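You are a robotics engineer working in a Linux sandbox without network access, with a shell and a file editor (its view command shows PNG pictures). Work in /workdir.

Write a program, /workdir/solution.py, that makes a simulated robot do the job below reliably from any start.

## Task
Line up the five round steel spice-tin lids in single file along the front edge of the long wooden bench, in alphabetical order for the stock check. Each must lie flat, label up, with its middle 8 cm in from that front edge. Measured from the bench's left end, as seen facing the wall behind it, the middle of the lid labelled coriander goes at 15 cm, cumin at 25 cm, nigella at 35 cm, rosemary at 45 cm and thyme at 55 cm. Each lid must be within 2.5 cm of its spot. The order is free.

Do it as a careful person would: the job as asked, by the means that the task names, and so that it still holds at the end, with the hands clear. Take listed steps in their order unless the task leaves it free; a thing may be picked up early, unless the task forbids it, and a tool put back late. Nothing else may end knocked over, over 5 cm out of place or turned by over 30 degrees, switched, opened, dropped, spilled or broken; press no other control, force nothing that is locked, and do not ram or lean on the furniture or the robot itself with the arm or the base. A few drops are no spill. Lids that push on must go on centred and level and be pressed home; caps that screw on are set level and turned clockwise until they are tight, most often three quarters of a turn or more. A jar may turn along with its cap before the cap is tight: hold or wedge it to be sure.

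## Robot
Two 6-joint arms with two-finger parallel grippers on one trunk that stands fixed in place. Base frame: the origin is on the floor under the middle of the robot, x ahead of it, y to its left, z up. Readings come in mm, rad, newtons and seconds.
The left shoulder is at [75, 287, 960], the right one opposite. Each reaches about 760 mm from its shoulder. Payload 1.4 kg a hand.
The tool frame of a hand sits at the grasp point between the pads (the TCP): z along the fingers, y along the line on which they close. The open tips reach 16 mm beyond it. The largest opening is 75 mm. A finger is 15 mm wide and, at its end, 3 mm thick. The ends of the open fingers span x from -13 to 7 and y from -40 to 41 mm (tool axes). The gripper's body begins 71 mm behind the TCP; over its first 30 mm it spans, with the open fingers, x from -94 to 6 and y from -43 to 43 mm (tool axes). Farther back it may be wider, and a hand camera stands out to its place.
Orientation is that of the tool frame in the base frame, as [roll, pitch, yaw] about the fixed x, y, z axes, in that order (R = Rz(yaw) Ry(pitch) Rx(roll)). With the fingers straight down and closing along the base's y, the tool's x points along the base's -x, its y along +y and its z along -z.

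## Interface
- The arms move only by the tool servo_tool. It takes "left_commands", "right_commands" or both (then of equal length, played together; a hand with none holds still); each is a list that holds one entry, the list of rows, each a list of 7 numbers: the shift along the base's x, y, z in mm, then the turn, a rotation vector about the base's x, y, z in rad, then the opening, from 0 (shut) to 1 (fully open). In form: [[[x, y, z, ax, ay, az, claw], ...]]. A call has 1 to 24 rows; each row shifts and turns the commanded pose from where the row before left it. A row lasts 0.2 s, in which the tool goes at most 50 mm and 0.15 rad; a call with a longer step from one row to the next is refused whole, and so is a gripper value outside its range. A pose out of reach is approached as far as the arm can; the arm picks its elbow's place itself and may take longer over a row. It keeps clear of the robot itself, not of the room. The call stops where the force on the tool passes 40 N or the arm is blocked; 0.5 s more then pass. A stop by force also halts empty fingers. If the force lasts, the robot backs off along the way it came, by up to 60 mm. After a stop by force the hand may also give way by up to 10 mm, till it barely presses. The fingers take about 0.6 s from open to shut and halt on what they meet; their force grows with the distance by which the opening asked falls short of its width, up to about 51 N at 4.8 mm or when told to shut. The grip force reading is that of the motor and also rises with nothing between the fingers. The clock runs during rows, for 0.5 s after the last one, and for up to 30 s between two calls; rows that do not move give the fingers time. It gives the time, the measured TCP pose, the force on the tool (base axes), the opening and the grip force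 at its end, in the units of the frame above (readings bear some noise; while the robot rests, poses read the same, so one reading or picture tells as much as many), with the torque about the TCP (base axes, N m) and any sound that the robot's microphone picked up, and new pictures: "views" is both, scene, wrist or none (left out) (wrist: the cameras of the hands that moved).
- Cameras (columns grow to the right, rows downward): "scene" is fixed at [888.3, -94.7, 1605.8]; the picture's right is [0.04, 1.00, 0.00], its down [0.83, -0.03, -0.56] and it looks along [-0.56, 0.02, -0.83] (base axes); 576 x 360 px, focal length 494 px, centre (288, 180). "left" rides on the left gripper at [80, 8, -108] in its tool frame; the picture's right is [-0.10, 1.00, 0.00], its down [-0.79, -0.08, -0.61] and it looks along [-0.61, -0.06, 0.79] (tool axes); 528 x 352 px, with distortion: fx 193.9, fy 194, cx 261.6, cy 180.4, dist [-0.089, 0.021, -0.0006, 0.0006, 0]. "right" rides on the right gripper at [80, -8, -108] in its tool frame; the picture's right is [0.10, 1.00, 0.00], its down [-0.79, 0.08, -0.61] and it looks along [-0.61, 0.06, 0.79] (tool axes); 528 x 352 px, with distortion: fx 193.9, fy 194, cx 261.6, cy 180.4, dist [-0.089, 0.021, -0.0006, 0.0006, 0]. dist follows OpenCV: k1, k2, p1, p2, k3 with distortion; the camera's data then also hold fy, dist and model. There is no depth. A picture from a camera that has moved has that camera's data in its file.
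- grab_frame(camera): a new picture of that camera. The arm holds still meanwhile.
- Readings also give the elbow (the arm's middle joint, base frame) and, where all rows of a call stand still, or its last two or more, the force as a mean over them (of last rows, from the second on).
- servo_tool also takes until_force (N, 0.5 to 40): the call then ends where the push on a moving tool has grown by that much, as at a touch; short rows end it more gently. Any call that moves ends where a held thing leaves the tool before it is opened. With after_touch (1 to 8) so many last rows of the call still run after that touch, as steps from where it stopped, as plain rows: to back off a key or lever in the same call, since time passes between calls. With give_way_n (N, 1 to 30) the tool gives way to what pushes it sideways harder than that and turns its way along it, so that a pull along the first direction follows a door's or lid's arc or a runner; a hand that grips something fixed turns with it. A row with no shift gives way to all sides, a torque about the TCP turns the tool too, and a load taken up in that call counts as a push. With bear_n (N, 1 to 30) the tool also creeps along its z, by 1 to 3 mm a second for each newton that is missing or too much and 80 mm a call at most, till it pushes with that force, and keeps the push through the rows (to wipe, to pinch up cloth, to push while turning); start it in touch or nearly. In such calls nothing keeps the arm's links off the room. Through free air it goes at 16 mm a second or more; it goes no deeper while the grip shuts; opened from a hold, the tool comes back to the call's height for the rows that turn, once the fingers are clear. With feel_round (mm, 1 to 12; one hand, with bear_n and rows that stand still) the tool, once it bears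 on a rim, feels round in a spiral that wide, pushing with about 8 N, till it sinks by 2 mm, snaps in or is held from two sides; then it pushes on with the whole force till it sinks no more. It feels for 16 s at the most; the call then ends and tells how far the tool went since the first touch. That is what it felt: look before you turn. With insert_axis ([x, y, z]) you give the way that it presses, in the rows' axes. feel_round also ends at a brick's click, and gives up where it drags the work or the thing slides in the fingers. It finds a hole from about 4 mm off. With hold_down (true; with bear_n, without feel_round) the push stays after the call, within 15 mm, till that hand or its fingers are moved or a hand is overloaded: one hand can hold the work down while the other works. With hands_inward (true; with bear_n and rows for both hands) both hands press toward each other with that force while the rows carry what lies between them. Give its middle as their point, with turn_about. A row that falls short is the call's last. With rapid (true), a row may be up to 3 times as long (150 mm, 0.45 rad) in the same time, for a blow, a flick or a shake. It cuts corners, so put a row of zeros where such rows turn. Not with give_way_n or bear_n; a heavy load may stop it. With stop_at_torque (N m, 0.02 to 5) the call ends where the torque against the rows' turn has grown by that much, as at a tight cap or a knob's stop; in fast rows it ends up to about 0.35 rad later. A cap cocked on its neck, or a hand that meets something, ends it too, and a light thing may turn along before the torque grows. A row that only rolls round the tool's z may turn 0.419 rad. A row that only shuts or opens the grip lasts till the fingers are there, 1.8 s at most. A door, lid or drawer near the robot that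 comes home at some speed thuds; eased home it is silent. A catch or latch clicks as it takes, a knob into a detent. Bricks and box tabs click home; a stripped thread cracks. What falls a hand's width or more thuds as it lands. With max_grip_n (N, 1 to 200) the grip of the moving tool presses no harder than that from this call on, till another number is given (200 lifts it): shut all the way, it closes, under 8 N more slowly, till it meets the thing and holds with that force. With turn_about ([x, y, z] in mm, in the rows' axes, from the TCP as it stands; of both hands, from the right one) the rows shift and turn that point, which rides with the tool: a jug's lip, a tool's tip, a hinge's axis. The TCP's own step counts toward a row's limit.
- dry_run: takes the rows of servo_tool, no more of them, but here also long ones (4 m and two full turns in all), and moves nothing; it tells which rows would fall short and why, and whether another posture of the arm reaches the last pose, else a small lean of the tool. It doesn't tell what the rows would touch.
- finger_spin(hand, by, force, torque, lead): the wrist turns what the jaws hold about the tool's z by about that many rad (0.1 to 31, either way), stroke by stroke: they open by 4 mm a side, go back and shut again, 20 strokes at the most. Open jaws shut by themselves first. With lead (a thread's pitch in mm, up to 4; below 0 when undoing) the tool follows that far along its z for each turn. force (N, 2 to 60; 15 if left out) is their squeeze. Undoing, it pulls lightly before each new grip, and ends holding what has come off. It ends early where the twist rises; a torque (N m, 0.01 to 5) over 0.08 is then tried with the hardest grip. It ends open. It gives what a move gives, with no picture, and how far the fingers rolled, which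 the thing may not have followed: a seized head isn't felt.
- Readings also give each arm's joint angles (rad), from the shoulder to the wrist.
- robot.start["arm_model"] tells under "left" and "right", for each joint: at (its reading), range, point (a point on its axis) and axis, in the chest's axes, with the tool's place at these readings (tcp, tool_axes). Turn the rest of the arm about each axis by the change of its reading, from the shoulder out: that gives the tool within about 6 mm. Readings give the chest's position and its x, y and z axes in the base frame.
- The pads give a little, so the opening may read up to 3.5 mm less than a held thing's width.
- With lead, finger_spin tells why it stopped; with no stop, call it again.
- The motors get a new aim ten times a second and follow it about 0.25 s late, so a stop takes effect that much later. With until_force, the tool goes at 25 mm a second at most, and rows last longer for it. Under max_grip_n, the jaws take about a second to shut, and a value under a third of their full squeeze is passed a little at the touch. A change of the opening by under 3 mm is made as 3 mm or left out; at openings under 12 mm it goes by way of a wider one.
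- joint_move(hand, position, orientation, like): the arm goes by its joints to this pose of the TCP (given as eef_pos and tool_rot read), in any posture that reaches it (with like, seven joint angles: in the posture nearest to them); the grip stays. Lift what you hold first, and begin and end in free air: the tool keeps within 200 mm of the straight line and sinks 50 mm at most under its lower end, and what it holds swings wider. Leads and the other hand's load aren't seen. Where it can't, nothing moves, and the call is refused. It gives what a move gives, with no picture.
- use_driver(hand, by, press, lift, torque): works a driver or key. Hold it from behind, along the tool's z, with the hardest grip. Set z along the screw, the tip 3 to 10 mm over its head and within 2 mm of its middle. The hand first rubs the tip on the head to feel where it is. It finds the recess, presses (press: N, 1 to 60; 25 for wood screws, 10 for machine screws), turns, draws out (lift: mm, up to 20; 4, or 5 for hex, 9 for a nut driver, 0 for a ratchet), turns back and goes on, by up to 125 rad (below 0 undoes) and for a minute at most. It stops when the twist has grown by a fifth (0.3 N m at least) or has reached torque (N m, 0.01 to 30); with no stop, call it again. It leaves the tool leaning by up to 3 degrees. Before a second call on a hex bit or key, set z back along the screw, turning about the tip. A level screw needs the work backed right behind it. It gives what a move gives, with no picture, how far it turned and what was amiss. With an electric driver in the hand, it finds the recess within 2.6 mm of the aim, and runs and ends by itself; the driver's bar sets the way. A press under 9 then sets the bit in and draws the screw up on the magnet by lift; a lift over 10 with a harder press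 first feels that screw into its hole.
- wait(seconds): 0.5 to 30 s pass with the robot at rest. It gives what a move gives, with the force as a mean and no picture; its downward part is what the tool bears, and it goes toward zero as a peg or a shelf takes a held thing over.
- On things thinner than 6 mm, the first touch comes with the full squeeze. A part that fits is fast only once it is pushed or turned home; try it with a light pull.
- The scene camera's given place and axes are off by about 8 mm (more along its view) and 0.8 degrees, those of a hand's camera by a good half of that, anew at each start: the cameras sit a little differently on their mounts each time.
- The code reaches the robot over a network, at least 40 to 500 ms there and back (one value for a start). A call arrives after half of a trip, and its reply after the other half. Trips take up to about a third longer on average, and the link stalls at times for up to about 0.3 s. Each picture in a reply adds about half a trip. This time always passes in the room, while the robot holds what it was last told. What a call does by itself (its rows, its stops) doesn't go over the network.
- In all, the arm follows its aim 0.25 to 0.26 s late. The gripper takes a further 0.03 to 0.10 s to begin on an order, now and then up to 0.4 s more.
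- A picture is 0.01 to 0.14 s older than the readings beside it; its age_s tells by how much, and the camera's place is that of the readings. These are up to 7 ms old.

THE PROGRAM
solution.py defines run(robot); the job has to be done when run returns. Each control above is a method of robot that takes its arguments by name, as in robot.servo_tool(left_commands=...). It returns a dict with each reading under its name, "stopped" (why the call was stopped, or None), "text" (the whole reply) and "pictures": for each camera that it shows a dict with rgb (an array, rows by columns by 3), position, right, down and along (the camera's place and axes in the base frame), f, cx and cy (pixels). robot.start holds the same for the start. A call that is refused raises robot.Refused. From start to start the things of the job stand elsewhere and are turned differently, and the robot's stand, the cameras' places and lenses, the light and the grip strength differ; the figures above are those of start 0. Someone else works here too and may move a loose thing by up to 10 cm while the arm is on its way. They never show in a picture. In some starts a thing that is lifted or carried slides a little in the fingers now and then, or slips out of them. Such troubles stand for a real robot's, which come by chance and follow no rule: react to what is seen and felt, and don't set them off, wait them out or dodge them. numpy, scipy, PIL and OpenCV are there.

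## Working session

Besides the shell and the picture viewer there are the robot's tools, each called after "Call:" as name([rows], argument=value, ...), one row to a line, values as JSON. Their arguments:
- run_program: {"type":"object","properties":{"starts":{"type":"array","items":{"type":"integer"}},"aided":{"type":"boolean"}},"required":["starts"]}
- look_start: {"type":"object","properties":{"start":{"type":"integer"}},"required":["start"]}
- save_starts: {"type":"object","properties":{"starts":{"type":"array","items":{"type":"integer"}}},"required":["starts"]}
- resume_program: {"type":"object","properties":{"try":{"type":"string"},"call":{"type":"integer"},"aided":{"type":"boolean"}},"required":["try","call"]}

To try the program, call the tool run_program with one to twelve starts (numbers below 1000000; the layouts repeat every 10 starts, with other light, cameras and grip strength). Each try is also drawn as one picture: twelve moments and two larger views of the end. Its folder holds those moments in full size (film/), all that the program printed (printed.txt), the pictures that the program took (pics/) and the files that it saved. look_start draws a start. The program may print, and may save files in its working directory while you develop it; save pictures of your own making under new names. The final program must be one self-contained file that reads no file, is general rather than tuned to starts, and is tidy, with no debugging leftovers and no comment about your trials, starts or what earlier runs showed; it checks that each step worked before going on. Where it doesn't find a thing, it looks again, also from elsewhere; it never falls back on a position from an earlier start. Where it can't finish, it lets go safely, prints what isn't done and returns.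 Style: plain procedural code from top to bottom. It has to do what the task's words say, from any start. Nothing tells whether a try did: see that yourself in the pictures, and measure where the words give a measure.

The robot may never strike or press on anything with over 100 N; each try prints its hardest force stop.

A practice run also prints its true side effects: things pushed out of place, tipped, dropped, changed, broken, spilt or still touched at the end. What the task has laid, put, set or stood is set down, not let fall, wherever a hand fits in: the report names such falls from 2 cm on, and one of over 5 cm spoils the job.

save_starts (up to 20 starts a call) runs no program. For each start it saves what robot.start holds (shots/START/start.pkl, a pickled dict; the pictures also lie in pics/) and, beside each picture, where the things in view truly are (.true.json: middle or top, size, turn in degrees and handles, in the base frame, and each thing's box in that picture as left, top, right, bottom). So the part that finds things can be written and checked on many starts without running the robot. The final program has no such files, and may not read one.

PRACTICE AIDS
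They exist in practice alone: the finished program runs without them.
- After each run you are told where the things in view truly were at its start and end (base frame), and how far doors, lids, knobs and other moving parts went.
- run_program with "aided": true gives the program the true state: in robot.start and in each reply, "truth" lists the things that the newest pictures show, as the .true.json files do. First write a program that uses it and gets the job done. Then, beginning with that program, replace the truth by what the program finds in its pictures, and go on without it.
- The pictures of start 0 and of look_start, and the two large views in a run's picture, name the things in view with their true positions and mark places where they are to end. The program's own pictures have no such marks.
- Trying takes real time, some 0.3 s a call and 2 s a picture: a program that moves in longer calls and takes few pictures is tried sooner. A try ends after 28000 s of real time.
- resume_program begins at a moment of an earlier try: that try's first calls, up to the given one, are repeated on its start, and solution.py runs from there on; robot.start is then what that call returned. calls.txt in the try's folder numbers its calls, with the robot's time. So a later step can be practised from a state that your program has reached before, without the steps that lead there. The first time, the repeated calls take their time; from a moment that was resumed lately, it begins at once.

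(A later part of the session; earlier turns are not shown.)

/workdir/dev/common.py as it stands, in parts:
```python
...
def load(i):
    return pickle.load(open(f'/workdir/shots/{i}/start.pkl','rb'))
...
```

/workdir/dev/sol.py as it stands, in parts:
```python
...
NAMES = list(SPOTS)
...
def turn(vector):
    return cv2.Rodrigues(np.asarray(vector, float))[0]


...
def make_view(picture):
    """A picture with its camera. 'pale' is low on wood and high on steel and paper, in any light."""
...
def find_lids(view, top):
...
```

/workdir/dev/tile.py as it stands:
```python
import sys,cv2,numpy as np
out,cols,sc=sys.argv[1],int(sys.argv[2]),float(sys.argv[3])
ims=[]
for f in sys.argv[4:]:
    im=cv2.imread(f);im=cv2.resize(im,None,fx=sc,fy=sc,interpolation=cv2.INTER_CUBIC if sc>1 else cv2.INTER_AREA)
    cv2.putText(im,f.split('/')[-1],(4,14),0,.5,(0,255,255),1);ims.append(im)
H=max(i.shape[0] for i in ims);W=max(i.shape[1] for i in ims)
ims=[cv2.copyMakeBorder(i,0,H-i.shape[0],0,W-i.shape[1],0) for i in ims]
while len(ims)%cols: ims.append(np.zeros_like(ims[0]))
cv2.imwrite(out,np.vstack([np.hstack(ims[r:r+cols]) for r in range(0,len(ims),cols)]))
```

```bash
cd /workdir; grep -n -E "first|BEAR|SURVEY|PLAN|CARRY|fingers|view|scene" runs/006_start5/debug.txt | cut -c1-250 | sed -n 1,200p | awk 'NR<12 || NR>42' | head -75
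```

```text
1:first 792.6663459874512 ros(587,192|0.32 0.92 0.90) cor(528,276|0.33 0.91 0.90) nig(528,110|0.29 0.94 0.93) thy(538,-5|0.27 0.94 0.93) cum(568,383|0.38 0.93 0.92)
4:  8.0   view r links 0 shift [0. 0. 0.] twist [0. 0. 0.] tipcam [ -1.7 -15.5 142.3] 
7: 16.5   view l links 4 shift [ -5.1  41.2 -16.1] twist [-1.8 -3.   1.1] tipcam [ -1.7 -19.4 130.9] nig(528,106|0.30 0.95 0.87) cor(528,275|0.43 0.97 0.93) ros(587,192|0.27 0.91 0.89) cum(568,387|0.39 0.88 0.83)
10: 16.5 BEARINGS True top 803.2435910555464 corner [351.8 447.4] angle 0.2693937022878679
12: 24.6   scene ros(533,255|0.33 0.91 0.91) ros(592,171|0.32 0.91 0.89) nig(533,89|0.29 0.94 0.93) thy(543,-28|0.26 0.94 0.94) cum(572,363|0.38 0.94 0.92)
14: 30.2   view l links 0 shift [-0.3 20.5  6.2] twist [-1.1 -5.9  0.9] tipcam [ -1.7 -19.3 131.2] nig(521,96|1.00 0.93 0.72) ros(580,182|0.94 0.78 0.77) thy(533,-24|0.56 0.89 0.80)
16: 32.4   view l links 1 shift [ -1.1  13.9 -10.5] twist [-1.1 -3.7  0.8] tipcam [ -1.7 -19.3 131.3] cum(571,366|0.72 0.72 0.64) cor(533,255|1.14 0.91 0.84) nig(535,85|0.66 0.90 0.74) ros(594,171|0.60 0.86 0.85) thy(546,-36|0.35 0.89 0.80)
18: 34.8   view l links 4 shift [ -1.   16.2 -10.6] twist [-1.3 -3.4  0.6] tipcam [ -1.7 -19.3 131.4] nig(535,84|0.78 0.92 0.74) cor(533,255|1.34 0.94 0.83) cor(594,171|0.73 0.82 0.81) thy(546,-36|0.42 0.90 0.80)
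20: 37.6   view l links 4 shift [-1.  15.  -9.6] twist [ 0.1 -3.6  0.1] tipcam [ -1.7 -19.3 131.4] nig(535,85|1.19 0.92 0.67) cor(533,255|0.99 0.94 0.85) ros(594,171|0.80 0.80 0.76) cum(571,366|0.50 0.89 0.78)
21: 37.6 SURVEY ros(594,171 miss 235 lead 1.5) nig(535,85 miss 102 lead 6.0) cor(533,255 miss 109 lead 2.8) cum(571,366 miss 218 lead 1.5) thy(546,-36 miss 130 lead 2.0)
22: 37.6 PLAN ('coriander', 'left', 5, array([32. , -5.4, -0.3]), array([482.6, 276.6, 432.5, 297.8]), 19.0)
96:149.4    fingers 1.0 74.8 0.1 tip [434.4  -1.3   2.3] 
97:149.4 CARRY rosemary True
99:155.6   scene ros(436,1|0.25 0.87 0.85) cor(533,255|0.33 0.91 0.90) cum(438,195|0.30 0.88 0.87) thy(543,-28|0.26 0.94 0.94) nig(436,101|0.28 0.94 0.92)
100:155.6 SURVEY ros(436,1 miss 4 lead 7.3) cor(533,255 miss 109 lead 8.7) thy(543,-28 miss 131 lead 4.5) cum(438,195 miss 5 lead 4.5) nig(436,101 miss 4 lead 9.5)
101:155.6 PLAN ('coriander', 'left', 5, array([32. , -5.4, -0.3]), array([482.6, 276.5, 432.5, 297.8]), 19.0)
103:160.7   view l links 3 shift [ 0.5 18.7 -5.9] twist [-0.9 -3.5  1. ] tipcam [ -1.7 -19.3 131.5] cum(437,195|1.28 0.82 0.65) cor(533,257|0.65 0.91 0.88) thy(543,-32|0.24 0.78 0.77)
106:164.4   view l links 2 shift [ 0.4 19.3 -6.1] twist [-1.2 -3.3  1.2] tipcam [ -1.7 -19.3 131.4] cum(437,195|1.34 0.84 0.66) cor(533,257|0.54 0.84 0.79)
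109:169.9    fingers 0.0 67.8 22.9 tip [532.9 256.8   3.6] 
116:180.6    fingers 1.0 75.1 0.1 tip [433.1 298.4   2.6] 
117:180.6 CARRY coriander True
119:184.7   scene ros(436,1|0.25 0.86 0.81) cor(434,298|0.32 0.93 0.93) cum(438,196|0.30 0.89 0.88) thy(543,-28|0.26 0.95 0.94) nig(436,101|0.28 0.94 0.92)
120:184.7 SURVEY cor(434,298 miss 2 lead 9.0) cum(438,196 miss 5 lead 4.5) thy(543,-28 miss 131 lead 4.5) ros(436,1 miss 4 lead 7.3) nig(436,101 miss 4 lead 9.5)
121:184.7 PLAN ('thyme', 'right', 6, array([32. , 29.3, 27.8]), array([ 494.3,  -76.9,  434.4, -102.2]), 19.0)
123:190.8   view r links 0 shift [ 0. -0.  0.] twist [0. 0. 0.] tipcam [ -1.8 -15.7 142.3] 
124:193.7    fingers 1.0 75.1 0.1 tip [503.5 -50.9  67.9] 
125:193.7 CARRY thyme False
127:198.3   scene ros(434,298|0.32 0.93 0.93) ros(436,1|0.25 0.86 0.82) cum(438,195|0.30 0.88 0.87) thy(543,-28|0.26 0.94 0.94) nig(436,101|0.28 0.94 0.92)
128:198.3 SURVEY cor(434,298 miss 2 lead 9.0) cum(438,195 miss 5 lead 4.5) thy(543,-28 miss 131 lead 4.5) ros(436,1 miss 4 lead 7.3) nig(436,101 miss 5 lead 9.5)
129:198.3 PLAN ('thyme', 'right', 6, array([32. , 49.3, 27.8]), array([ 494.3,  -76.9,  434.4, -102.2]), 19.0)
131:204.4   view r links 0 shift [ 0. -0.  0.] twist [0. 0. 0.] tipcam [ -1.8 -15.7 142.2] 
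132:206.9    fingers 1.0 75.1 0.1 tip [511.4 -60.7  66.1] 
133:206.9 CARRY thyme False
135:211.7   scene ros(436,1|0.25 0.84 0.81) cor(434,298|0.32 0.93 0.93) cum(438,195|0.30 0.89 0.88) thy(543,-28|0.26 0.94 0.93) nig(436,101|0.28 0.93 0.91)
136:211.7 SURVEY cor(434,298 miss 2 lead 9.0) cum(438,195 miss 5 lead 4.5) thy(543,-28 miss 131 lead 4.5) ros(436,1 miss 4 lead 7.3) nig(436,101 miss 4 lead 9.5)
137:211.7 PLAN ('thyme', 'right', 6, array([32. ,  9.3, 27.8]), array([ 494.3,  -76.9,  434.4, -102.2]), 19.0)
139:218.0   view r links 0 shift [ 0. -0.  0.] twist [0. 0. 0.] tipcam [ -1.8 -15.7 142.3] 
140:220.5    fingers 1.0 75.1 0.1 tip [503.  -35.   70.1] 
141:220.5 CARRY thyme False
143:225.1   scene ros(436,1|0.25 0.86 0.83) cor(434,298|0.32 0.93 0.93) cum(438,196|0.30 0.87 0.87) thy(543,-28|0.26 0.94 0.93) nig(436,101|0.28 0.94 0.91)
144:225.1 SURVEY cor(434,298 miss 2 lead 9.0) cum(438,196 miss 5 lead 4.5) thy(543,-28 miss 131 lead 4.5) ros(436,1 miss 4 lead 7.3) nig(436,101 miss 4 lead 9.5)
145:225.1 PLAN ('thyme', 'right', 6, array([32. , 29.4, 27.8]), array([ 494.3,  -76.9,  434.4, -102.2]), 19.0)
147:231.3   view r links 0 shift [0. 0. 0.] twist [0. 0. 0.] tipcam [ -1.8 -15.7 142.3] 
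148:234.5    fingers 1.0 75.1 0.1 tip [504.6 -49.7  64.4] 
149:234.5 CARRY thyme False
151:239.1   scene ros(436,1|0.25 0.87 0.84) cor(434,298|0.32 0.93 0.93) cum(438,195|0.30 0.89 0.88) thy(543,-28|0.26 0.94 0.94) nig(436,101|0.28 0.94 0.92)
152:239.1 SURVEY cor(434,298 miss 2 lead 9.0) cum(438,195 miss 5 lead 4.5) thy(543,-28 miss 131 lead 4.5) ros(436,1 miss 4 lead 7.3) nig(436,101 miss 4 lead 9.5)
153:239.1 PLAN ('thyme', 'right', 6, array([32. , 29.4, 27.8]), array([ 494.3,  -76.9,  434.4, -102.2]), 19.0)
155:245.3   view r links 0 shift [0. 0. 0.] twist [0. 0. 0.] tipcam [ -1.8 -15.8 142.3] 
156:248.7    fingers 1.0 75.1 0.0 tip [502.8 -48.5  66.7] 
157:248.7 CARRY thyme False
159:253.3   scene ros(436,1|0.25 0.85 0.81) cor(434,298|0.32 0.93 0.93) cum(438,195|0.30 0.87 0.86) thy(543,-28|0.26 0.94 0.93) nig(436,101|0.28 0.94 0.92)
160:253.3 SURVEY cor(434,298 miss 2 lead 9.0) cum(438,195 miss 5 lead 4.5) thy(543,-28 miss 131 lead 4.5) ros(436,1 miss 4 lead 7.3) nig(436,101 miss 4 lead 9.5)
161:253.3 PLAN ('thyme', 'right', 6, array([32. , 49.3, 27.8]), array([ 494.3,  -76.9,  434.4, -102.2]), 19.0)
163:259.6   view r links 0 shift [ 0. -0.  0.] twist [0. 0. 0.] tipcam [ -1.8 -15.8 142.3] 
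164:262.0    fingers 1.0 75.1 0.0 tip [512.4 -58.9  64.9] 
165:262.0 CARRY thyme False
167:266.6   scene ros(436,1|0.25 0.83 0.80) cor(434,298|0.32 0.93 0.93) cum(438,195|0.30 0.89 0.87) thy(543,-28|0.26 0.94 0.94) nig(436,101|0.28 0.94 0.92)
168:266.6 SURVEY cor(434,298 miss 2 lead 9.0) cum(438,195 miss 5 lead 4.5) thy(543,-28 miss 131 lead 4.5) ros(436,1 miss 4 lead 7.3) nig(436,101 miss 4 lead 9.5)
169:266.6 PLAN ('thyme', 'right', 6, array([32. ,  9.3, 27.8]), array([ 494.3,  -76.9,  434.4, -102.2]), 19.0)
171:272.8   view r links 0 shift [ 0. -0.  0.] twist [0. 0. 0.] tipcam [ -1.8 -15.8 142.3] 
172:275.3    fingers 1.0 75.1 0.2 tip [501.3 -36.6  63.8] 
173:275.3 CARRY thyme False
175:279.9   scene ros(436,1|0.25 0.85 0.80) cor(434,298|0.32 0.93 0.93) cum(438,195|0.30 0.89 0.88) thy(543,-28|0.26 0.94 0.93) nig(436,101|0.28 0.93 0.91)
176:279.9 SURVEY cor(434,298 miss 2 lead 9.0) cum(438,195 miss 5 lead 4.5) thy(543,-28 miss 131 lead 4.5) ros(436,1 miss 4 lead 7.3) nig(436,101 miss 4 lead 9.5)
177:279.9 PLAN ('thyme', 'right', 6, array([32. , 29.3, 27.8]), array([ 494.3,  -76.9,  434.4, -102.2]), 19.0)
179:286.0   view r links 0 shift [0. 0. 0.] twist [0. 0. 0.] tipcam [ -1.8 -15.8 142.3] 
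180:288.9    fingers 1.0 75.1 0.1 tip [501.2 -48.3  66.1] 
181:288.9 CARRY thyme False
183:293.6   scene ros(436,1|0.25 0.85 0.81) ros(434,298|0.32 0.93 0.93) cum(438,195|0.30 0.88 0.87) thy(543,-28|0.26 0.94 0.93) nig(436,101|0.28 0.94 0.92)
184:293.6 SURVEY cor(434,298 miss 2 lead 9.0) cum(438,195 miss 5 lead 4.5) thy(543,-28 miss 131 lead 4.5) ros(436,1 miss 4 lead 7.3) nig(436,101 miss 5 lead 9.5)
185:293.6 PLAN ('thyme', 'right', 6, array([32. , 29.4, 27.8]), array([ 494.3,  -76.9,  434.4, -102.2]), 19.0)
187:299.6   view r links 0 shift [0. 0. 0.] twist [0. 0. 0.] tipcam [ -1.8 -15.8 142.3] 
188:302.6    fingers 1.0 75.1 0.1 tip [503.8 -51.3  66.1] 
189:302.6 CARRY thyme False
```

View /workdir/runs/006_start5/film.png

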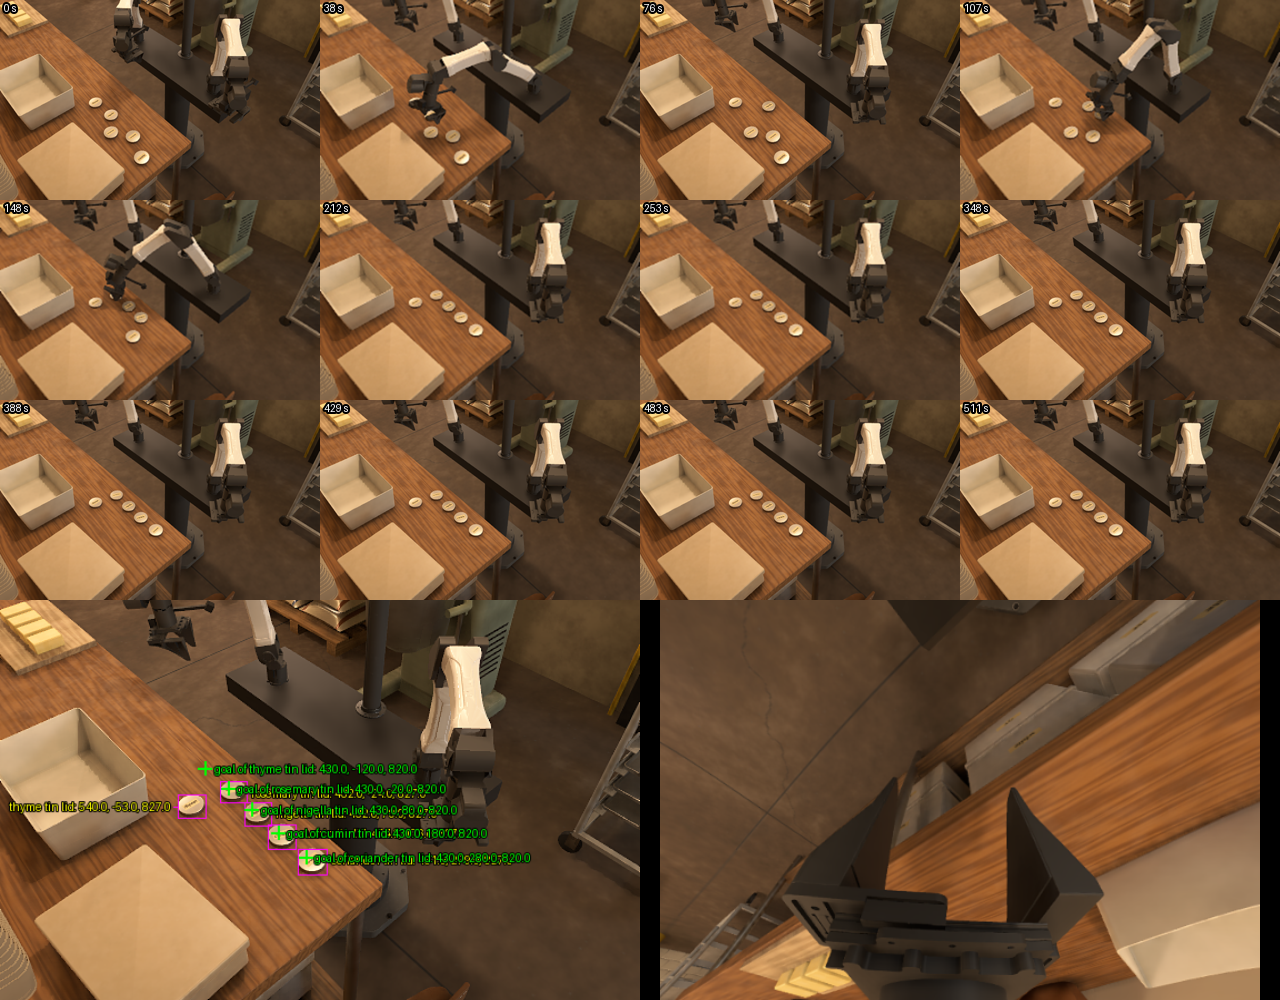

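```bash
cd /workdir; ls runs/006_start5/pics | head -30; head -12 runs/006_start5/calls.txt | cut -c1-200; cat runs/006_start5/pics/$(ls runs/006_start5/pics | grep right.json | sed -n 2p); python3 dev/tile.py dev/t.png 2 1 $(ls runs/006_start5/pics/*right.png | head -4)
```

```text
000_left.json
000_left.png
000_right.json
000_right.png
000_scene.json
000_scene.png
004_right.json
004_right.png
008_left.json
008_left.png
011_scene.json
011_scene.png
014_left.json
014_left.png
016_left.json
016_left.png
018_left.json
018_left.png
021_left.json
021_left.png
023_left.json
023_left.png
027_scene.json
027_scene.png
030_left.json
030_left.png
033_left.json
033_left.png
049_scene.json
049_scene.png
1 5.8 s servo_tool
2 8.0 s servo_tool
3 8.1 s grab_frame
4 13.4 s servo_tool
5 16.5 s servo_tool
6 16.6 s grab_frame
7 24.6 s servo_tool
8 24.7 s grab_frame
9 30.2 s servo_tool
10 30.3 s grab_frame
11 32.4 s servo_tool
12 32.5 s grab_frame
{"position": [335.8, -127.7, 999.3], "right": [-0.0916, 0.9954, -0.0252], "down": [0.5279, 0.0701, 0.8464], "along": [0.8443, 0.0642, -0.532], "f": 193.9, "cx": 261.6, "cy": 180.4, "fy": 194.0, "dist": [-0.089, 0.021, -0.0006, 0.0006, 0], "model": "radial", "age_s": 0.027}
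```

View /workdir/dev/t.png

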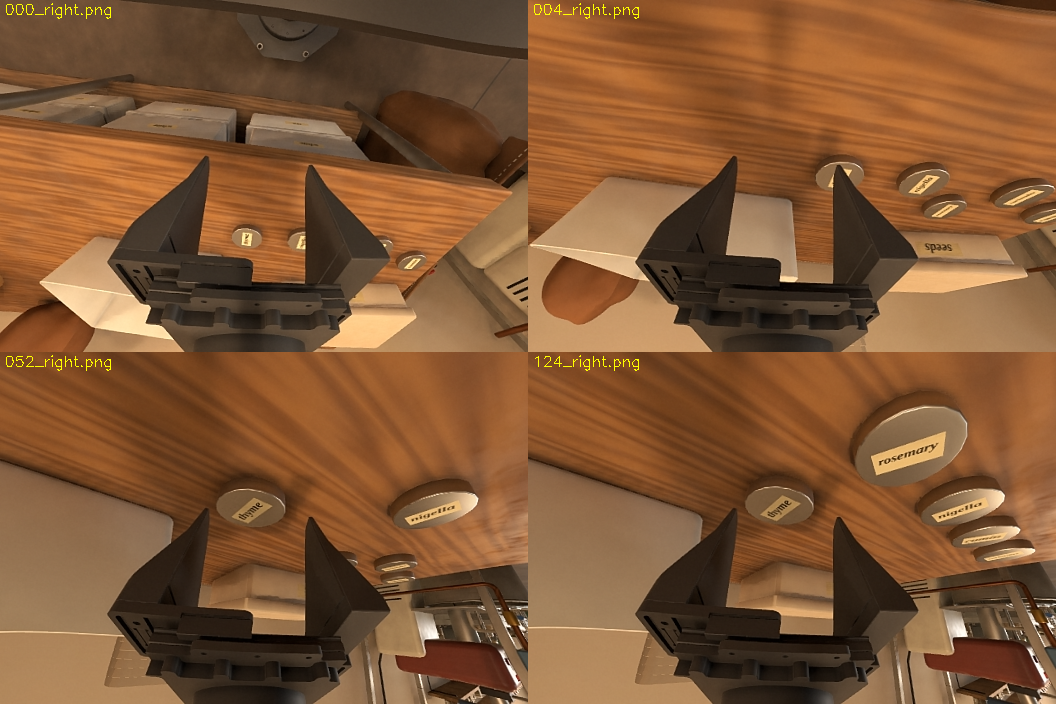

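```bash
cd /workdir; cat > dev/summ.py <<'E'
import sys,glob,re
for d in sorted(glob.glob('/workdir/runs/%s_start*'%sys.argv[1]),key=lambda d:int(d.split('start')[-1])):
    L=open(d+'/debug.txt').read().splitlines()
    b=[l for l in L if 'BEARINGS' in l]
    c=[(l.split()[2][:3]+('' if l.split()[3]=='True' else '!')) for l in L if 'CARRY' in l]
    v=[l for l in L if ' view ' in l]
    n=[int(l.split('links')[1].split()[0]) for l in v]
    print(d.split('/')[-1],re.sub(r'(\.\d)\d+',r'\1',b[0][15:]) if b else None,'|',' '.join(c[:14]),'| views',len(v),'links0',n.count(0),'links1',n.count(1),'stops',sum(bool(re.search(r'w [\d.]+ \S',l)) for l in L if ' move ' in l))
E
python3 dev/summ.py 006; grep -n -E "first|BEAR|SURVEY|PLAN|CARRY|fingers|view|scene" runs/006_start8/debug.txt | cut -c1-220 | head -70
```

```text
006_start1 True top 815.6 corner [410.4 388.5] angle -1.5 | thy nig cor cum ros | views 17 links0 0 links1 4 stops 0
006_start2 True top 817.7 corner [385.4 386.2] angle -0.3 | cor thy nig cum ros | views 19 links0 0 links1 2 stops 0
006_start3 True top 813.9 corner [347.7 428.9] angle -0.2 | cor cor thy nig cum ros | views 21 links0 0 links1 4 stops 0
006_start4 True top 814.3 corner [360.7 383.2] angle -0.6 | nig thy cum ros cor | views 17 links0 0 links1 0 stops 0
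006_start5 True top 803.2 corner [351.8 447.4] angle 0.2 | cor! nig thy! cum ros cor thy! thy! thy! thy! thy! thy! thy! thy! | views 40 links0 28 links1 1 stops 0
006_start6 True top 813.9 corner [405.8 373.2] angle -0.8 | thy nig cor cum ros | views 15 links0 0 links1 2 stops 0
006_start7 True top 813.6 corner [352.  429.8] angle 0.1 | cor nig thy ros cum | views 17 links0 0 links1 4 stops 0
006_start8 True top 812.3 corner [343.7 334.9] angle -0.2 | cor cor cor nig nig thy ros cum | views 28 links0 0 links1 6 stops 0
006_start9 True top 817.8 corner [344.7 430.4] angle -0.3 | cum nig thy cor ros | views 23 links0 0 links1 2 stops 0
1:first 813.1428782546224 ros(566,-213|0.56 0.91 0.88) cor(506,-129|0.51 0.91 0.88) cum(546,-20|0.52 0.87 0.81) thy(516,-417|0.50 0.92 0.84) nig(506,-298|0.51 0.92 0.86)
4: 10.5   view r links 4 shift [-26.2  -2.4  -6.3] twist [ 0.9  3.4 -2.3] tipcam [ -2.7 -17.5 141.4] cor(506,-129|0.35 0.95 0.93) nig(506,-299|0.45 0.94 0.87) cum(546,-18|0.24 0.92 0.91) thy(516,-417|0.41 0.82 0.76)
7: 20.4   view l links 3 shift [-27.7  -1.3   1.1] twist [ 0.   1.5 -6.8] tipcam [ -3.  -15.1 147.8] cor(506,-130|0.31 0.93 0.89) cum(547,-19|0.31 0.88 0.85) ros(564,-214|0.22 0.90 0.87)
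11: 27.4   view l links 4 shift [-11.8  -0.6  -0.4] twist [ 0.2  1.5 -6.7] tipcam [ -3.  -15.2 147.8] cum(562,-17|0.37 0.90 0.85) cor(522,-128|0.36 0.95 0.91) ros(580,-212|0.25 0.91 0.89) ros(520,-298|0.26 0.87 0.84)
13: 27.4 BEARINGS True top 812.3321461632534 corner [343.7 334.9] angle -0.29243596284095225
15: 33.5   scene ros(581,-212|0.56 0.91 0.87) cor(522,-128|0.51 0.90 0.88) cum(562,-18|0.52 0.87 0.81) nig(521,-297|0.51 0.90 0.86) thy(530,-416|0.50 0.91 0.83)
17: 39.5   view r links 4 shift [-9.4 -5.7 -3.3] twist [ 1.7  3.3 -1.9] tipcam [ -2.8 -17.6 141.7] cor(521,-127|0.84 0.94 0.85) cum(562,-17|0.46 0.90 0.83) nig(521,-298|1.16 0.88 0.68) ros(581,-213|0.76 0.82 0.78)
19: 42.5   view r links 4 shift [-12.4  -6.   -7.2] twist [ 1.7  3.2 -1.9] tipcam [ -2.8 -17.7 141.8] cor(521,-127|0.81 0.94 0.85) nig(521,-298|1.11 0.86 0.68) cum(562,-17|0.44 0.87 0.79) ros(581,-213|0.73 0.81 0.77)
21: 45.2   view r links 4 shift [-12.3  -6.8  -7.6] twist [ 1.6  3.2 -1.8] tipcam [ -2.8 -17.7 141.8] cor(521,-127|0.84 0.94 0.85) cum(562,-16|0.46 0.88 0.79) nig(521,-298|1.15 0.85 0.68) ros(581,-213|0.75 0.81 0.77)
23: 48.4   view r links 3 shift [-14.1  -4.3  -7.9] twist [ 0.5  3.4 -1.7] tipcam [ -2.8 -17.7 141.8] cor(521,-127|0.66 0.95 0.90) cor(581,-213|0.75 0.79 0.79) cum(562,-17|0.35 0.90 0.88)
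25: 52.3   view r links 5 shift [-12.9  -5.9  -7.7] twist [ 2.4  2.6 -2.3] tipcam [ -2.8 -17.7 141.8] cor(521,-126|1.09 0.94 0.81) thy(530,-418|0.60 0.86 0.75) nig(521,-298|0.93 0.88 0.70) cum(562,-16|0.65 0.89 0.75) ros
26: 52.3 SURVEY cor(521,-126 miss 326 lead 5.2) cum(562,-16 miss 172 lead 3.3) ros(581,-213 miss 187 lead 1.4) nig(521,-298 miss 299 lead 4.6) thy(530,-418 miss 230 lead 1.4)
27: 52.3 PLAN ('coriander', 'right', 5, array([32. , 20.6, 53.2]), array([481.6, -65.8, 422.9, 184.5]), 19.0)
29: 56.3   view r links 3 shift [-10.7  -8.8 -12.1] twist [ 1.9  3.9 -1.8] tipcam [ -2.8 -17.7 141.8] cor(522,-126|0.51 0.94 0.89) nig(521,-298|0.62 0.90 0.78) ros(580,-212|0.36 0.88 0.85)
33: 62.2   view r links 2 shift [ -9.6  -7.1 -12.3] twist [ 1.8  3.5 -1.9] tipcam [ -2.8 -17.7 141.8] cor(522,-127|0.52 0.96 0.90) ros(580,-212|0.36 0.95 0.90)
35: 67.4    fingers 0.0 65.9 23.6 tip [ 518.9 -127.3    3. ] 
42: 81.8    fingers 1.0 74.8 0.0 tip [423.6 184.7   7. ] 
43: 81.8 CARRY coriander True
45: 89.1   scene ros(581,-212|0.56 0.91 0.88) cum(562,-18|0.52 0.87 0.81) nig(521,-297|0.51 0.90 0.86) cor(435,177|0.41 0.89 0.87) thy(530,-416|0.50 0.92 0.84)
46: 89.1 SURVEY cor(435,177 miss 14 lead 7.5) ros(581,-212 miss 187 lead 3.4) nig(521,-297 miss 298 lead 5.4) cum(562,-18 miss 173 lead 4.6) thy(530,-416 miss 229 lead 3.4)
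47: 89.1 PLAN ('coriander', 'left', 4, array([ 32. , -18.1, -17.6]), array([428.8, 180.8, 422.9, 184.5]), 19.0)
49: 95.0   view l links 1 shift [-12.8  -4.2  -4.1] twist [ 0.3  0.9 -6.7] tipcam [ -3.  -15.2 147.9] cor(435,177|0.52 0.88 0.87)
51: 97.7   view l links 1 shift [-12.1  -3.9  -4.5] twist [ 0.4  1.1 -6.8] tipcam [ -3.  -15.2 147.9] cor(435,177|0.48 0.80 0.79)
55:105.2    fingers 0.0 65.6 22.2 tip [441.7 175.9   3.5] 
63:117.4    fingers 1.0 74.8 0.2 tip [432.  181.2   3.7] 
64:117.4 CARRY coriander True
66:122.3   scene ros(581,-212|0.56 0.91 0.88) cum(562,-18|0.52 0.87 0.81) cor(436,182|0.41 0.88 0.85) nig(521,-297|0.51 0.90 0.86) thy(530,-416|0.50 0.92 0.83)
67:122.3 SURVEY cor(436,182 miss 13 lead 7.6) ros(581,-212 miss 187 lead 3.4) nig(521,-297 miss 298 lead 5.4) cum(562,-18 miss 173 lead 4.6) thy(530,-416 miss 229 lead 3.4)
68:122.3 PLAN ('coriander', 'left', 4, array([ 32. , -17.5, -17.6]), array([429.2, 183.1, 422.9, 184.5]), 19.0)
70:128.3   view l links 1 shift [-12.1  -3.1  -4.2] twist [ 0.3  0.8 -6.7] tipcam [ -3.  -15.2 147.9] cor(436,182|0.55 0.87 0.85)
73:132.6   view l links 1 shift [-11.7  -2.5  -4.7] twist [ 0.4  0.8 -6.8] tipcam [ -3.  -15.2 147.9] cor(436,182|0.47 0.80 0.79)
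77:140.1    fingers 0.0 65.6 23.3 tip [443.5 177.8   3.6] 
85:152.2    fingers 1.0 75.1 0.1 tip [433.7 180.5   3.5] 
86:152.2 CARRY coriander True
88:157.1   scene ros(581,-212|0.56 0.91 0.88) cum(562,-18|0.52 0.87 0.81) cor(429,182|0.40 0.88 0.86) nig(521,-297|0.51 0.90 0.86) thy(530,-416|0.50 0.92 0.84)
89:157.1 SURVEY cor(429,182 miss 6 lead 7.7) ros(581,-212 miss 187 lead 3.4) nig(521,-297 miss 298 lead 5.4) cum(562,-18 miss 173 lead 4.6) thy(530,-416 miss 229 lead 3.4)
90:157.1 PLAN ('nigella', 'right', 5, array([32. ,  0.4, 38.2]), array([ 480.8, -215.8,  421.9,  -15.5]), 19.0)
92:162.6   view r links 3 shift [-12.8  -1.9 -11.1] twist [ 1.7  3.4 -1.8] tipcam [ -2.8 -17.7 141.8] thy(530,-417|0.44 0.93 0.84) nig(521,-297|0.56 0.94 0.82) cum(562,-17|0.23 0.89 0.87)
95:167.3   view r links 2 shift [-13.1  -0.4 -10.8] twist [ 1.4  3.8 -1.7] tipcam [ -2.8 -17.7 141.8] thy(530,-418|0.38 0.94 0.84) nig(521,-297|0.51 0.87 0.78)
97:172.5    fingers 0.0 67.8 19.9 tip [ 521.7 -297.8    4.7] 
105:187.9    fingers 1.0 74.8 0.0 tip [424.2 -13.3   4.7] 
106:187.9 CARRY nigella True
108:194.6   scene ros(581,-212|0.56 0.91 0.88) cum(562,-18|0.52 0.87 0.81) cor(429,182|0.40 0.88 0.86) nig(431,-26|0.44 0.91 0.85) thy(530,-416|0.50 0.92 0.83)
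109:194.6 SURVEY nig(431,-26 miss 14 lead 8.6) thy(530,-416 miss 229 lead 5.3) cum(562,-18 miss 173 lead 5.3) cor(429,182 miss 6 lead 7.7) ros(581,-212 miss 187 lead 5.3)
110:194.6 PLAN ('nigella', 'right', 5, array([32. , 36.4, 38.2]), array([426.5, -20.9, 421.9, -15.5]), 19.0)
112:201.9   view r links 4 shift [ -6.6 -12.6 -12.9] twist [ 2.   3.3 -2. ] tipcam [ -2.8 -17.7 141.7] nig(431,-26|0.53 0.90 0.79) ros(561,-18|0.24 0.80 0.79) ros(581,-214|0.34 0.95 0.90) cor(427,185|0.18 0.76 0.75)
115:206.4   view r links 1 shift [ -5.3 -12.2 -13.2] twist [ 2.   3.4 -1.9] tipcam [ -2.8 -17.7 141.7] nig(431,-26|0.52 0.92 0.82)
117:211.9    fingers 0.0 67.8 23.1 tip [431.6 -24.5   4.4] 
125:224.0    fingers 1.0 75.1 0.1 tip [423.2 -13.6   1.9] 
126:224.0 CARRY nigella True
128:230.8   scene ros(581,-212|0.56 0.91 0.88) cum(562,-18|0.52 0.87 0.81) cor(429,182|0.40 0.88 0.86) thy(530,-416|0.50 0.92 0.84) nig(424,-16|0.43 0.93 0.89)
129:230.8 SURVEY nig(424,-16 miss 2 lead 10.0) cum(562,-18 miss 173 lead 6.2) cor(429,182 miss 6 lead 8.4) ros(581,-212 miss 187 lead 6.4) thy(530,-416 miss 229 lead 6.2)
130:230.8 PLAN ('thyme', 'right', 5, array([ 32. , -13.9,  13.2]), array([ 475.5, -315.8,  420.8, -215.5]), 19.0)
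132:235.8   view r links 2 shift [-13.8   2.4 -10.7] twist [ 1.3  3.8 -1.7] tipcam [ -2.8 -17.7 141.7] thy(530,-417|0.53 0.93 0.82) ros(581,-212|0.36 0.95 0.89)
135:240.8   view r links 2 shift [-14.3   2.9 -11.2] twist [ 1.2  4.1 -1.7] tipcam [ -2.8 -17.7 141.7] thy(530,-417|0.51 0.85 0.77) ros(581,-211|0.27 0.90 0.84)
137:245.9    fingers 0.0 66.2 22.9 tip [ 529.8 -417.6    4.4] 
145:260.2    fingers 1.0 74.8 0.0 tip [ 420.7 -215.4    2.6] 
146:260.2 CARRY thyme True
148:264.5   scene ros(581,-212|0.56 0.91 0.87) cum(562,-18|0.52 0.87 0.81) cor(429,182|0.40 0.88 0.87) thy(425,-224|0.45 0.90 0.83) nig(424,-16|0.43 0.93 0.89)
149:264.5 SURVEY ros(581,-212 miss 187 lead 7.4) thy(425,-224 miss 10 lead 7.4) nig(424,-16 miss 2 lead 10.9) cum(562,-18 miss 173 lead 7.4) cor(429,182 miss 6 lead 9.0)
150:264.5 PLAN ('rosemary', 'right', 5, array([32. ,  9.6, 27.1]), array([ 501.1, -163.9,  421.4, -115.5]), 19.0)
152:270.6   view r links 2 shift [-12.3  -6.5 -10.8] twist [ 1.5  3.8 -1.8] tipcam [ -2.8 -17.7 141.7] cum(562,-16|0.31 0.90 0.86) ros(581,-213|0.54 0.95 0.89)
155:274.8   view r links 2 shift [-12.   -6.6 -11.8] twist [ 1.6  3.7 -1.8] tipcam [ -2.8 -17.7 141.7] cum(562,-16|0.26 0.88 0.82) ros(581,-213|0.51 0.90 0.87)
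158:281.5    fingers 0.0 66.2 22.7 tip [ 581.2 -211.9    3.3] 
166:296.1    fingers 1.0 74.8 0.0 tip [ 423.7 -115.     2.7] 
167:296.1 CARRY rosemary True
169:300.9   scene cum(562,-18|0.52 0.87 0.81) cor(429,182|0.40 0.88 0.86) ros(425,-120|0.44 0.89 0.88) thy(425,-224|0.45 0.90 0.83) nig(424,-16|0.43 0.93 0.89)
170:300.9 SURVEY ros(425,-120 miss 6 lead 9.6) cum(562,-18 miss 173 lead 8.1) thy(425,-224 miss 10 lead 8.1) nig(424,-16 miss 2 lead 11.2) cor(429,182 miss 6 lead 9.9)
171:300.9 PLAN ('cumin', 'right', 6, array([32. , 29.3, 46.7]), array([482.3,  59.2, 422.4,  84.5]), 19.0)
173:308.1   view r links 2 shift [ -7.6 -11.8 -12.8] twist [ 2.   3.7 -2. ] tipcam [ -2.8 -17.7 141.7] cum(562,-19|0.55 0.90 0.79) cor(428,183|0.32 0.94 0.90)
```

```bash
cd /workdir; sed -n 22,32p runs/006_start5/debug.txt | cut -c1-230; cat > dev/rep.py <<'E'
import sys,json,glob; sys.path.insert(0,'/workdir/dev')
from sol import *
np.set_printoptions(precision=1,suppress=True,linewidth=200)
def pic(f):
    p=json.load(open(f[:-4]+'.json'));p['rgb']=cv2.imread(f)[:,:,::-1];return p
def desc(v): return " ".join("%s(%.0f,%.0f|%.2f r%.1f %.2f)" % (NAMES[np.argmax(l["matches"])][:3], *l["xy"], l["sharpness"], np.trace(l['warp'])*16.5,l["matches"].max()) for l in v["lids"])
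if __name__=='__main__':
  import time
  for f in ('004','052','124'):
    for top in (803,820):
      for pitch in (-8,-4,0,4,8):
        v=make_view(pic(f'/workdir/runs/006_start5/pics/{f}_right.png'));v['axes']=v['axes']@turn([np.radians(pitch),0,0])
        t=time.time();find_lids(v,top);print(f,top,pitch,'%.2fs'%(time.time()-t),desc(v))
E
python3 dev/rep.py
```

```text
 37.6 PLAN ('coriander', 'left', 5, array([32. , -5.4, -0.3]), array([482.6, 276.6, 432.5, 297.8]), 19.0)
 40.6    move l 1 [490.8 259.3  62. ] err [-2.3 -0.3 -8. ] F [0.8, -0.4, -2.2] w 75.1 
 40.6   view l links 0 shift [-1.  15.  -9.6] twist [ 0.1 -3.6  0.1] tipcam [ -1.7 -19.3 131.5] 
 42.5    fingers 1.0 75.1 0.0 tip [486.6 259.2  54.2] 
 42.5 CARRY coriander False
 46.1    move l 4 [234.1 479.3 150. ] err [ 2.1 -4.5  9.2] F [1.2, -0.2, 2.2] w 75.1 
 46.1   scene cor(533,255|0.33 0.91 0.91) ros(592,171|0.32 0.92 0.90) cum(572,363|0.38 0.94 0.92) ros(533,89|0.29 0.93 0.93) thy(543,-28|0.26 0.95 0.93)
 46.1 SURVEY ros(592,171 miss 235 lead 1.5) nig(533,89 miss 100 lead 6.0) cor(533,255 miss 109 lead 2.8) cum(572,363 miss 216 lead 1.5) thy(543,-28 miss 131 lead 2.0)
 46.1 PLAN ('nigella', 'left', 5, array([ 32. , -24.1, -28.4]), array([483.2,  93.2, 433.4,  97.8]), 19.0)
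 52.0    move l 5 [494.6 105.8  62. ] err [-5.8 -2.5  3.7] F [-5.2, 2.4, -0.9] w 75.1 
 52.0   view l links 3 shift [-1.3 12.2 -5.9] twist [-1.1 -3.   1.1] tipcam [ -1.7 -19.3 131.5] cor(533,257|0.89 0.95 0.86) nig(533,86|0.60 0.96 0.85) ros(592,171|0.49 0.90 0.87)
004 803 -8 0.29s 
004 803 -4 0.15s 
004 803 0 0.38s cum(614,372|0.16 r37.4 0.65)
004 803 4 0.54s cum(579,317|0.20 r33.7 0.69)
004 803 8 0.94s nig(535,89|0.36 r35.0 0.92) ros(599,175|0.24 r33.6 0.91) cor(546,284|0.24 r36.3 0.88) cum(597,399|0.17 r30.8 0.61)
004 820 -8 0.24s 
004 820 -4 0.22s 
004 820 0 0.43s nig(574,111|0.27 r38.4 0.85)
004 820 4 0.88s nig(545,88|0.33 r36.3 0.92) ros(617,184|0.20 r36.6 0.89) cor(559,286|0.21 r38.2 0.88)
004 820 8 0.94s nig(516,68|0.39 r31.8 0.93) cor(526,245|0.26 r32.9 0.90) ros(574,147|0.26 r30.5 0.92)
052 803 -8 0.24s 
052 803 -4 0.34s 
052 803 0 0.65s cum(620,15|0.28 r34.7 0.59) cum(595,-20|0.37 r36.1 0.58) cum(464,208|0.24 r35.3 0.65)
052 803 4 0.32s thy(567,-23|0.44 r37.9 0.68)
052 803 8 0.60s thy(548,-37|0.53 r35.9 0.82) nig(431,118|0.42 r36.3 0.84)
052 820 -8 0.19s 
052 820 -4 0.34s cum(473,213|0.20 r37.5 0.67)
052 820 0 0.34s cum(442,138|0.33 r38.6 0.60)
052 820 4 0.45s thy(548,-36|0.50 r36.2 0.82) nig(435,110|0.40 r36.2 0.84)
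052 820 8 0.67s thy(527,-49|0.62 r30.8 0.83) nig(426,84|0.49 r31.1 0.86)
124 803 -8 0.55s 
124 803 -4 0.40s cum(475,64|0.51 r37.4 0.55)
124 803 0 0.85s cum(448,169|0.30 r38.2 0.57) cum(467,207|0.24 r34.7 0.65) cum(618,14|0.29 r34.9 0.60)
124 803 4 0.49s cum(567,-24|0.45 r37.8 0.71) cum(445,264|0.20 r35.7 0.63)
124 803 8 0.90s ros(429,2|0.92 r37.3 0.81) thy(548,-38|0.53 r35.8 0.85) nig(431,117|0.43 r36.5 0.84) cum(435,220|0.25 r35.7 0.85)
124 820 -8 0.36s cum(478,60|0.48 r37.9 0.56)
124 820 -4 0.37s cum(473,212|0.20 r37.3 0.67)
124 820 0 0.60s ros(442,9|0.82 r38.8 0.80) thy(569,-22|0.41 r38.9 0.71)
124 820 4 0.74s ros(433,-4|0.95 r35.0 0.82) thy(549,-37|0.50 r36.1 0.85) nig(436,110|0.40 r36.3 0.83) cum(440,221|0.22 r37.8 0.83)
124 820 8 0.97s ros(424,-15|1.07 r32.1 0.82) thy(527,-50|0.62 r30.8 0.86) nig(426,84|0.49 r31.4 0.84) cum(429,173|0.29 r30.8 0.86)
```

```bash
cd /workdir; sed -n 34,86p runs/006_start8/debug.txt | cut -c1-170; grep -n -E "SURVEY|PLAN|CARRY|fingers|view" runs/006_start3/debug.txt | cut -c1-200 | sed -n 3,24p
```

```text
 65.3    move r 1 [ 520.  -127.3    2.5] err [-2.8  0.7  0. ] F [-4.5, -1.1, 0.6] w 75.1 
 67.4    fingers 0.0 65.9 23.6 tip [ 518.9 -127.3    3. ] 
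 69.0    move r 1 [ 518.9 -127.3   19. ] err [ -2.3   0.  -11.6] F [0.3, 1.1, -2.3] w 65.9 
 70.4    move r 1 [ 518.9 -127.3   19. ] err [1.  0.  0.1] F [5.5, 1.8, -1.4] w 65.9 
 75.3    move r 2 [421.  182.1  19. ] err [ 2.  -3.8 15.1] F [-5.7, -7.4, -0.8] w 65.9 
 76.8    move r 1 [421.  182.1  19. ] err [-0.3 -0.3  0.2] F [-2.5, -3.4, 0.5] w 65.9 
 78.7    move r 1 [421.  182.1   0. ] err [2.8 0.3 8. ] F [3.5, 5.9, 4.5] w 65.9 
 80.1    move r 1 [421.  182.1   0. ] err [3.7 0.6 7.3] F [7.4, 8.6, 7.0] w 65.9 
 81.8    fingers 1.0 74.8 0.0 tip [423.6 184.7   7. ] 
 81.8 CARRY coriander True
 89.1    move r 8 [ 234.  -479.4  150. ] err [ -0.3  -8.3 -20.1] F [-0.8, 1.6, -1.5] w 75.1 
 89.1   scene ros(581,-212|0.56 0.91 0.88) cum(562,-18|0.52 0.87 0.81) nig(521,-297|0.51 0.90 0.86) cor(435,177|0.41 0.89 0.87) thy(530,-416|0.50 0.92 0.84)
 89.1 SURVEY cor(435,177 miss 14 lead 7.5) ros(581,-212 miss 187 lead 3.4) nig(521,-297 miss 298 lead 5.4) cum(562,-18 miss 173 lead 4.6) thy(530,-416 miss 229 lead 3.4)
 89.1 PLAN ('coriander', 'left', 4, array([ 32. , -18.1, -17.6]), array([428.8, 180.8, 422.9, 184.5]), 19.0)
 95.0    move l 4 [394.8 190.2  62. ] err [ 2.  -0.6  1.7] F [1.7, -1.9, 0.5] w 75.1 
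 95.0   view l links 1 shift [-12.8  -4.2  -4.1] twist [ 0.3  0.9 -6.7] tipcam [ -3.  -15.2 147.9] cor(435,177|0.52 0.88 0.87)
 97.7    move l 1 [410.1 185.5  25. ] err [-0.8 -0.2  2.7] F [-1.0, -1.0, 1.9] w 75.1 
 97.7   view l links 1 shift [-12.1  -3.9  -4.5] twist [ 0.4  1.1 -6.8] tipcam [ -3.  -15.2 147.9] cor(435,177|0.48 0.80 0.79)
100.7    move l 1 [432.8 178.    2.5] err [-6.2  0.8  1.1] F [-6.4, 1.7, 5.0] w 75.1 
101.9    move l 1 [432.8 178.    2.5] err [-4.4  0.9  0.9] F [-8.0, 2.5, 6.2] w 74.8 
103.2    move l 1 [432.8 178.    2.5] err [-3.3  1.4  0.6] F [-8.0, 1.7, 8.9] w 74.8 
105.2    fingers 0.0 65.6 22.2 tip [441.7 175.9   3.5] 
106.8    move l 1 [441.7 175.9  19. ] err [-2.7 -1.9 -9.4] F [-1.4, 0.6, -2.7] w 65.6 
108.2    move l 1 [441.7 175.9  19. ] err [-0.2 -1.5 -4.7] F [1.4, -1.0, -1.6] w 65.6 
109.5    move l 1 [441.7 175.9  19. ] err [ 2.3 -0.2  2.2] F [2.8, -1.4, -0.7] w 65.6 
110.9    move l 2 [429.6 182.4  19. ] err [-0.  -0.3 -0.1] F [3.4, -1.9, -0.4] w 65.6 
112.8    move l 1 [429.6 182.4   0.5] err [2.4 1.1 8.9] F [-0.5, -0.4, 2.0] w 65.6 
114.3    move l 1 [429.6 182.4   0.5] err [2.1 0.1 3.2] F [-1.0, 0.9, 3.7] w 65.6 
115.7    move l 1 [429.6 182.4   0.5] err [2.4 0.1 2.9] F [-2.8, 1.4, 5.1] w 65.6 
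117.4    fingers 1.0 74.8 0.2 tip [432.  181.2   3.7] 
117.4 CARRY coriander True
122.3    move l 6 [234.  479.2 150. ] err [ -2.7   6.9 -10.5] F [-2.2, -1.9, -1.1] w 75.1 
122.3   scene ros(581,-212|0.56 0.91 0.88) cum(562,-18|0.52 0.87 0.81) cor(436,182|0.41 0.88 0.85) nig(521,-297|0.51 0.90 0.86) thy(530,-416|0.50 0.92 0.83)
122.3 SURVEY cor(436,182 miss 13 lead 7.6) ros(581,-212 miss 187 lead 3.4) nig(521,-297 miss 298 lead 5.4) cum(562,-18 miss 173 lead 4.6) thy(530,-416 miss 229 lead 3.4)
122.3 PLAN ('coriander', 'left', 4, array([ 32. , -17.5, -17.6]), array([429.2, 183.1, 422.9, 184.5]), 19.0)
128.3    move l 4 [395.5 194.3  62. ] err [ 4.5  0.6 -0. ] F [1.9, -1.3, 0.1] w 75.1 
128.3   view l links 1 shift [-12.1  -3.1  -4.2] twist [ 0.3  0.8 -6.7] tipcam [ -3.  -15.2 147.9] cor(436,182|0.55 0.87 0.85)
131.2    move l 1 [410.8 189.4  25. ] err [-1.5  1.   3.8] F [0.1, 0.9, 1.9] w 75.1 
132.6    move l 1 [410.8 189.4  25. ] err [ 0.1 -0.5 -0.4] F [-0.1, 0.4, 0.8] w 75.1 
132.6   view l links 1 shift [-11.7  -2.5  -4.7] twist [ 0.4  0.8 -6.8] tipcam [ -3.  -15.2 147.9] cor(436,182|0.47 0.80 0.79)
135.5    move l 1 [433.6 182.1   2.5] err [-6.6  0.3  0.7] F [-6.6, 2.2, 4.4] w 75.1 
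136.7    move l 1 [433.6 182.1   2.5] err [-4.1  0.9  0.7] F [-4.7, -0.2, 5.1] w 75.1 
138.0    move l 1 [433.6 182.1   2.5] err [-3.6  0.6  0.6] F [-6.9, 1.6, 7.6] w 74.8 
140.1    fingers 0.0 65.6 23.3 tip [443.5 177.8   3.6] 
141.6    move l 1 [443.5 177.8  19. ] err [ -6.1  -0.1 -10. ] F [-2.1, 0.2, -2.1] w 65.6 
143.1    move l 1 [443.5 177.8  19. ] err [-0.3 -0.2 -4. ] F [0.2, 0.2, -2.5] w 65.6 
144.5    move l 1 [443.5 177.8  19. ] err [ 0.7 -0.5  0.6] F [2.7, -0.8, -1.6] w 65.6 
145.9    move l 2 [431.2 181.9  19. ] err [1.5 0.2 2.9] F [3.9, -1.9, -0.9] w 65.6 
148.0    move l 1 [431.2 181.9   0.6] err [ 3.4 -0.9  7.7] F [-2.7, 0.3, 1.3] w 65.6 
149.4    move l 1 [431.2 181.9   0.6] err [2.9 0.4 2.8] F [-3.3, 0.4, 2.8] w 65.6 
150.7    move l 1 [431.2 181.9   0.6] err [ 2.8 -0.2  2.8] F [-3.4, 0.8, 2.4] w 65.6 
152.2    fingers 1.0 75.1 0.1 tip [433.7 180.5   3.5] 
152.2 CARRY coriander True
14: 33.1   view l links 1 shift [ 3.9 -8.3 16.6] twist [-1.5 -5.7 -1.1] tipcam [ -3.4 -17.4 143.6] nig(526,22|0.79 0.97 0.79) ros(586,107|0.83 0.84 0.82) thy(536,-96|0.43 0.92 0.82)
16: 35.2   view l links 1 shift [-7.  -8.2 -0.2] twist [-1.5 -3.8 -1.3] tipcam [ -3.7 -18.1 144.7] cor(527,190|1.11 0.96 0.87) nig(529,20|0.53 0.96 0.84)
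17: 35.2 SURVEY nig(529,20 miss 118 lead 4.9) cor(527,190 miss 133 lead 1.4) ros(586,107 miss 205 lead 1.3) thy(536,-96 miss 113 lead 2.4) cum(567,300 miss 185 lead 1.3)
18: 35.2 PLAN ('coriander', 'left', 5, array([ 32. , -13.3,  -3.4]), array([477.1, 234.3, 427.2, 278.6]), 19.0)
20: 38.1   view l links 3 shift [-8.3 -7.  -0. ] twist [-1.4 -2.4 -1.2] tipcam [ -3.7 -18.1 144.6] cum(566,300|0.38 0.97 0.88) nig(529,20|0.26 0.90 0.84) cor(528,189|0.47 0.96 0.93)
23: 42.4   view l links 2 shift [-5.6 -6.8  5.1] twist [-1.4 -3.  -1.1] tipcam [ -3.7 -18.3 144.5] cum(566,300|0.46 0.97 0.88) cor(528,189|0.60 0.96 0.93) nig(527,21|0.29 0.89 0.82)
28: 50.4    fingers 0.0 65.9 22.5 tip [540.6 187.4   2.4] 
36: 61.9    fingers 1.0 74.9 0.0 tip [443.6 277.4   3. ] 
37: 61.9 CARRY coriander True
40: 66.0 SURVEY nig(526,22 miss 115 lead 5.3) cor(441,280 miss 14 lead 2.4) cum(567,300 miss 185 lead 4.1) ros(586,105 miss 204 lead 2.4) thy(536,-97 miss 113 lead 2.4)
41: 66.0 PLAN ('coriander', 'left', 4, array([32. , -3. , -3.4]), array([434. , 279.5, 427.2, 278.6]), 19.0)
43: 70.7   view l links 2 shift [-4.9 -6.   3.9] twist [-1.6 -4.1 -0.7] tipcam [ -3.7 -18.2 144.5] cor(441,280|0.56 0.94 0.90) cum(566,300|0.24 0.93 0.89)
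46: 74.4   view l links 2 shift [-4.6 -4.5  4.2] twist [-1.7 -3.8 -0.9] tipcam [ -3.7 -18.2 144.6] cor(441,280|0.49 0.89 0.89) cum(565,299|0.18 0.86 0.84)
48: 76.5   view l links 2 shift [-4.3 -4.   4. ] twist [-1.8 -3.7 -0.8] tipcam [ -3.7 -18.2 144.6] cor(442,280|0.49 0.88 0.86) cum(565,300|0.18 0.82 0.79)
50: 80.9    fingers 0.0 66.2 22.8 tip [438.1 280.2   3.7] 
58: 91.1    fingers 1.0 74.9 0.1 tip [424.2 278.2   2.6] 
59: 91.1 CARRY coriander True
62: 95.2 SURVEY cor(427,279 miss 0 lead 3.0) cum(567,300 miss 185 lead 4.1) nig(526,22 miss 115 lead 5.3) ros(586,106 miss 204 lead 2.4) thy(536,-97 miss 113 lead 2.4)
63: 95.2 PLAN ('thyme', 'right', 5, array([32. , 23.1, 26. ]), array([ 480.9, -109. ,  425.8, -121.4]), 19.0)
65:100.9   view r links 2 shift [-6.4 -6.8 -9. ] twist [-1.3  3.5 -0.9] tipcam [  1.8 -15.4 149. ] thy(536,-97|0.48 0.95 0.84) nig(526,23|0.31 0.91 0.86)
67:103.7   view r links 2 shift [ -5.8  -8.1 -10.1] twist [-1.3  3.1 -0.9] tipcam [  1.8 -15.4 148.9] thy(536,-97|0.46 0.94 0.86) nig(526,23|0.27 0.86 0.82)
69:105.5   view r links 2 shift [ -5.4  -8.2 -10.5] twist [-1.4  3.1 -0.9] tipcam [  1.8 -15.4 148.8] thy(536,-97|0.49 0.94 0.84) nig(526,23|0.27 0.89 0.80)
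```

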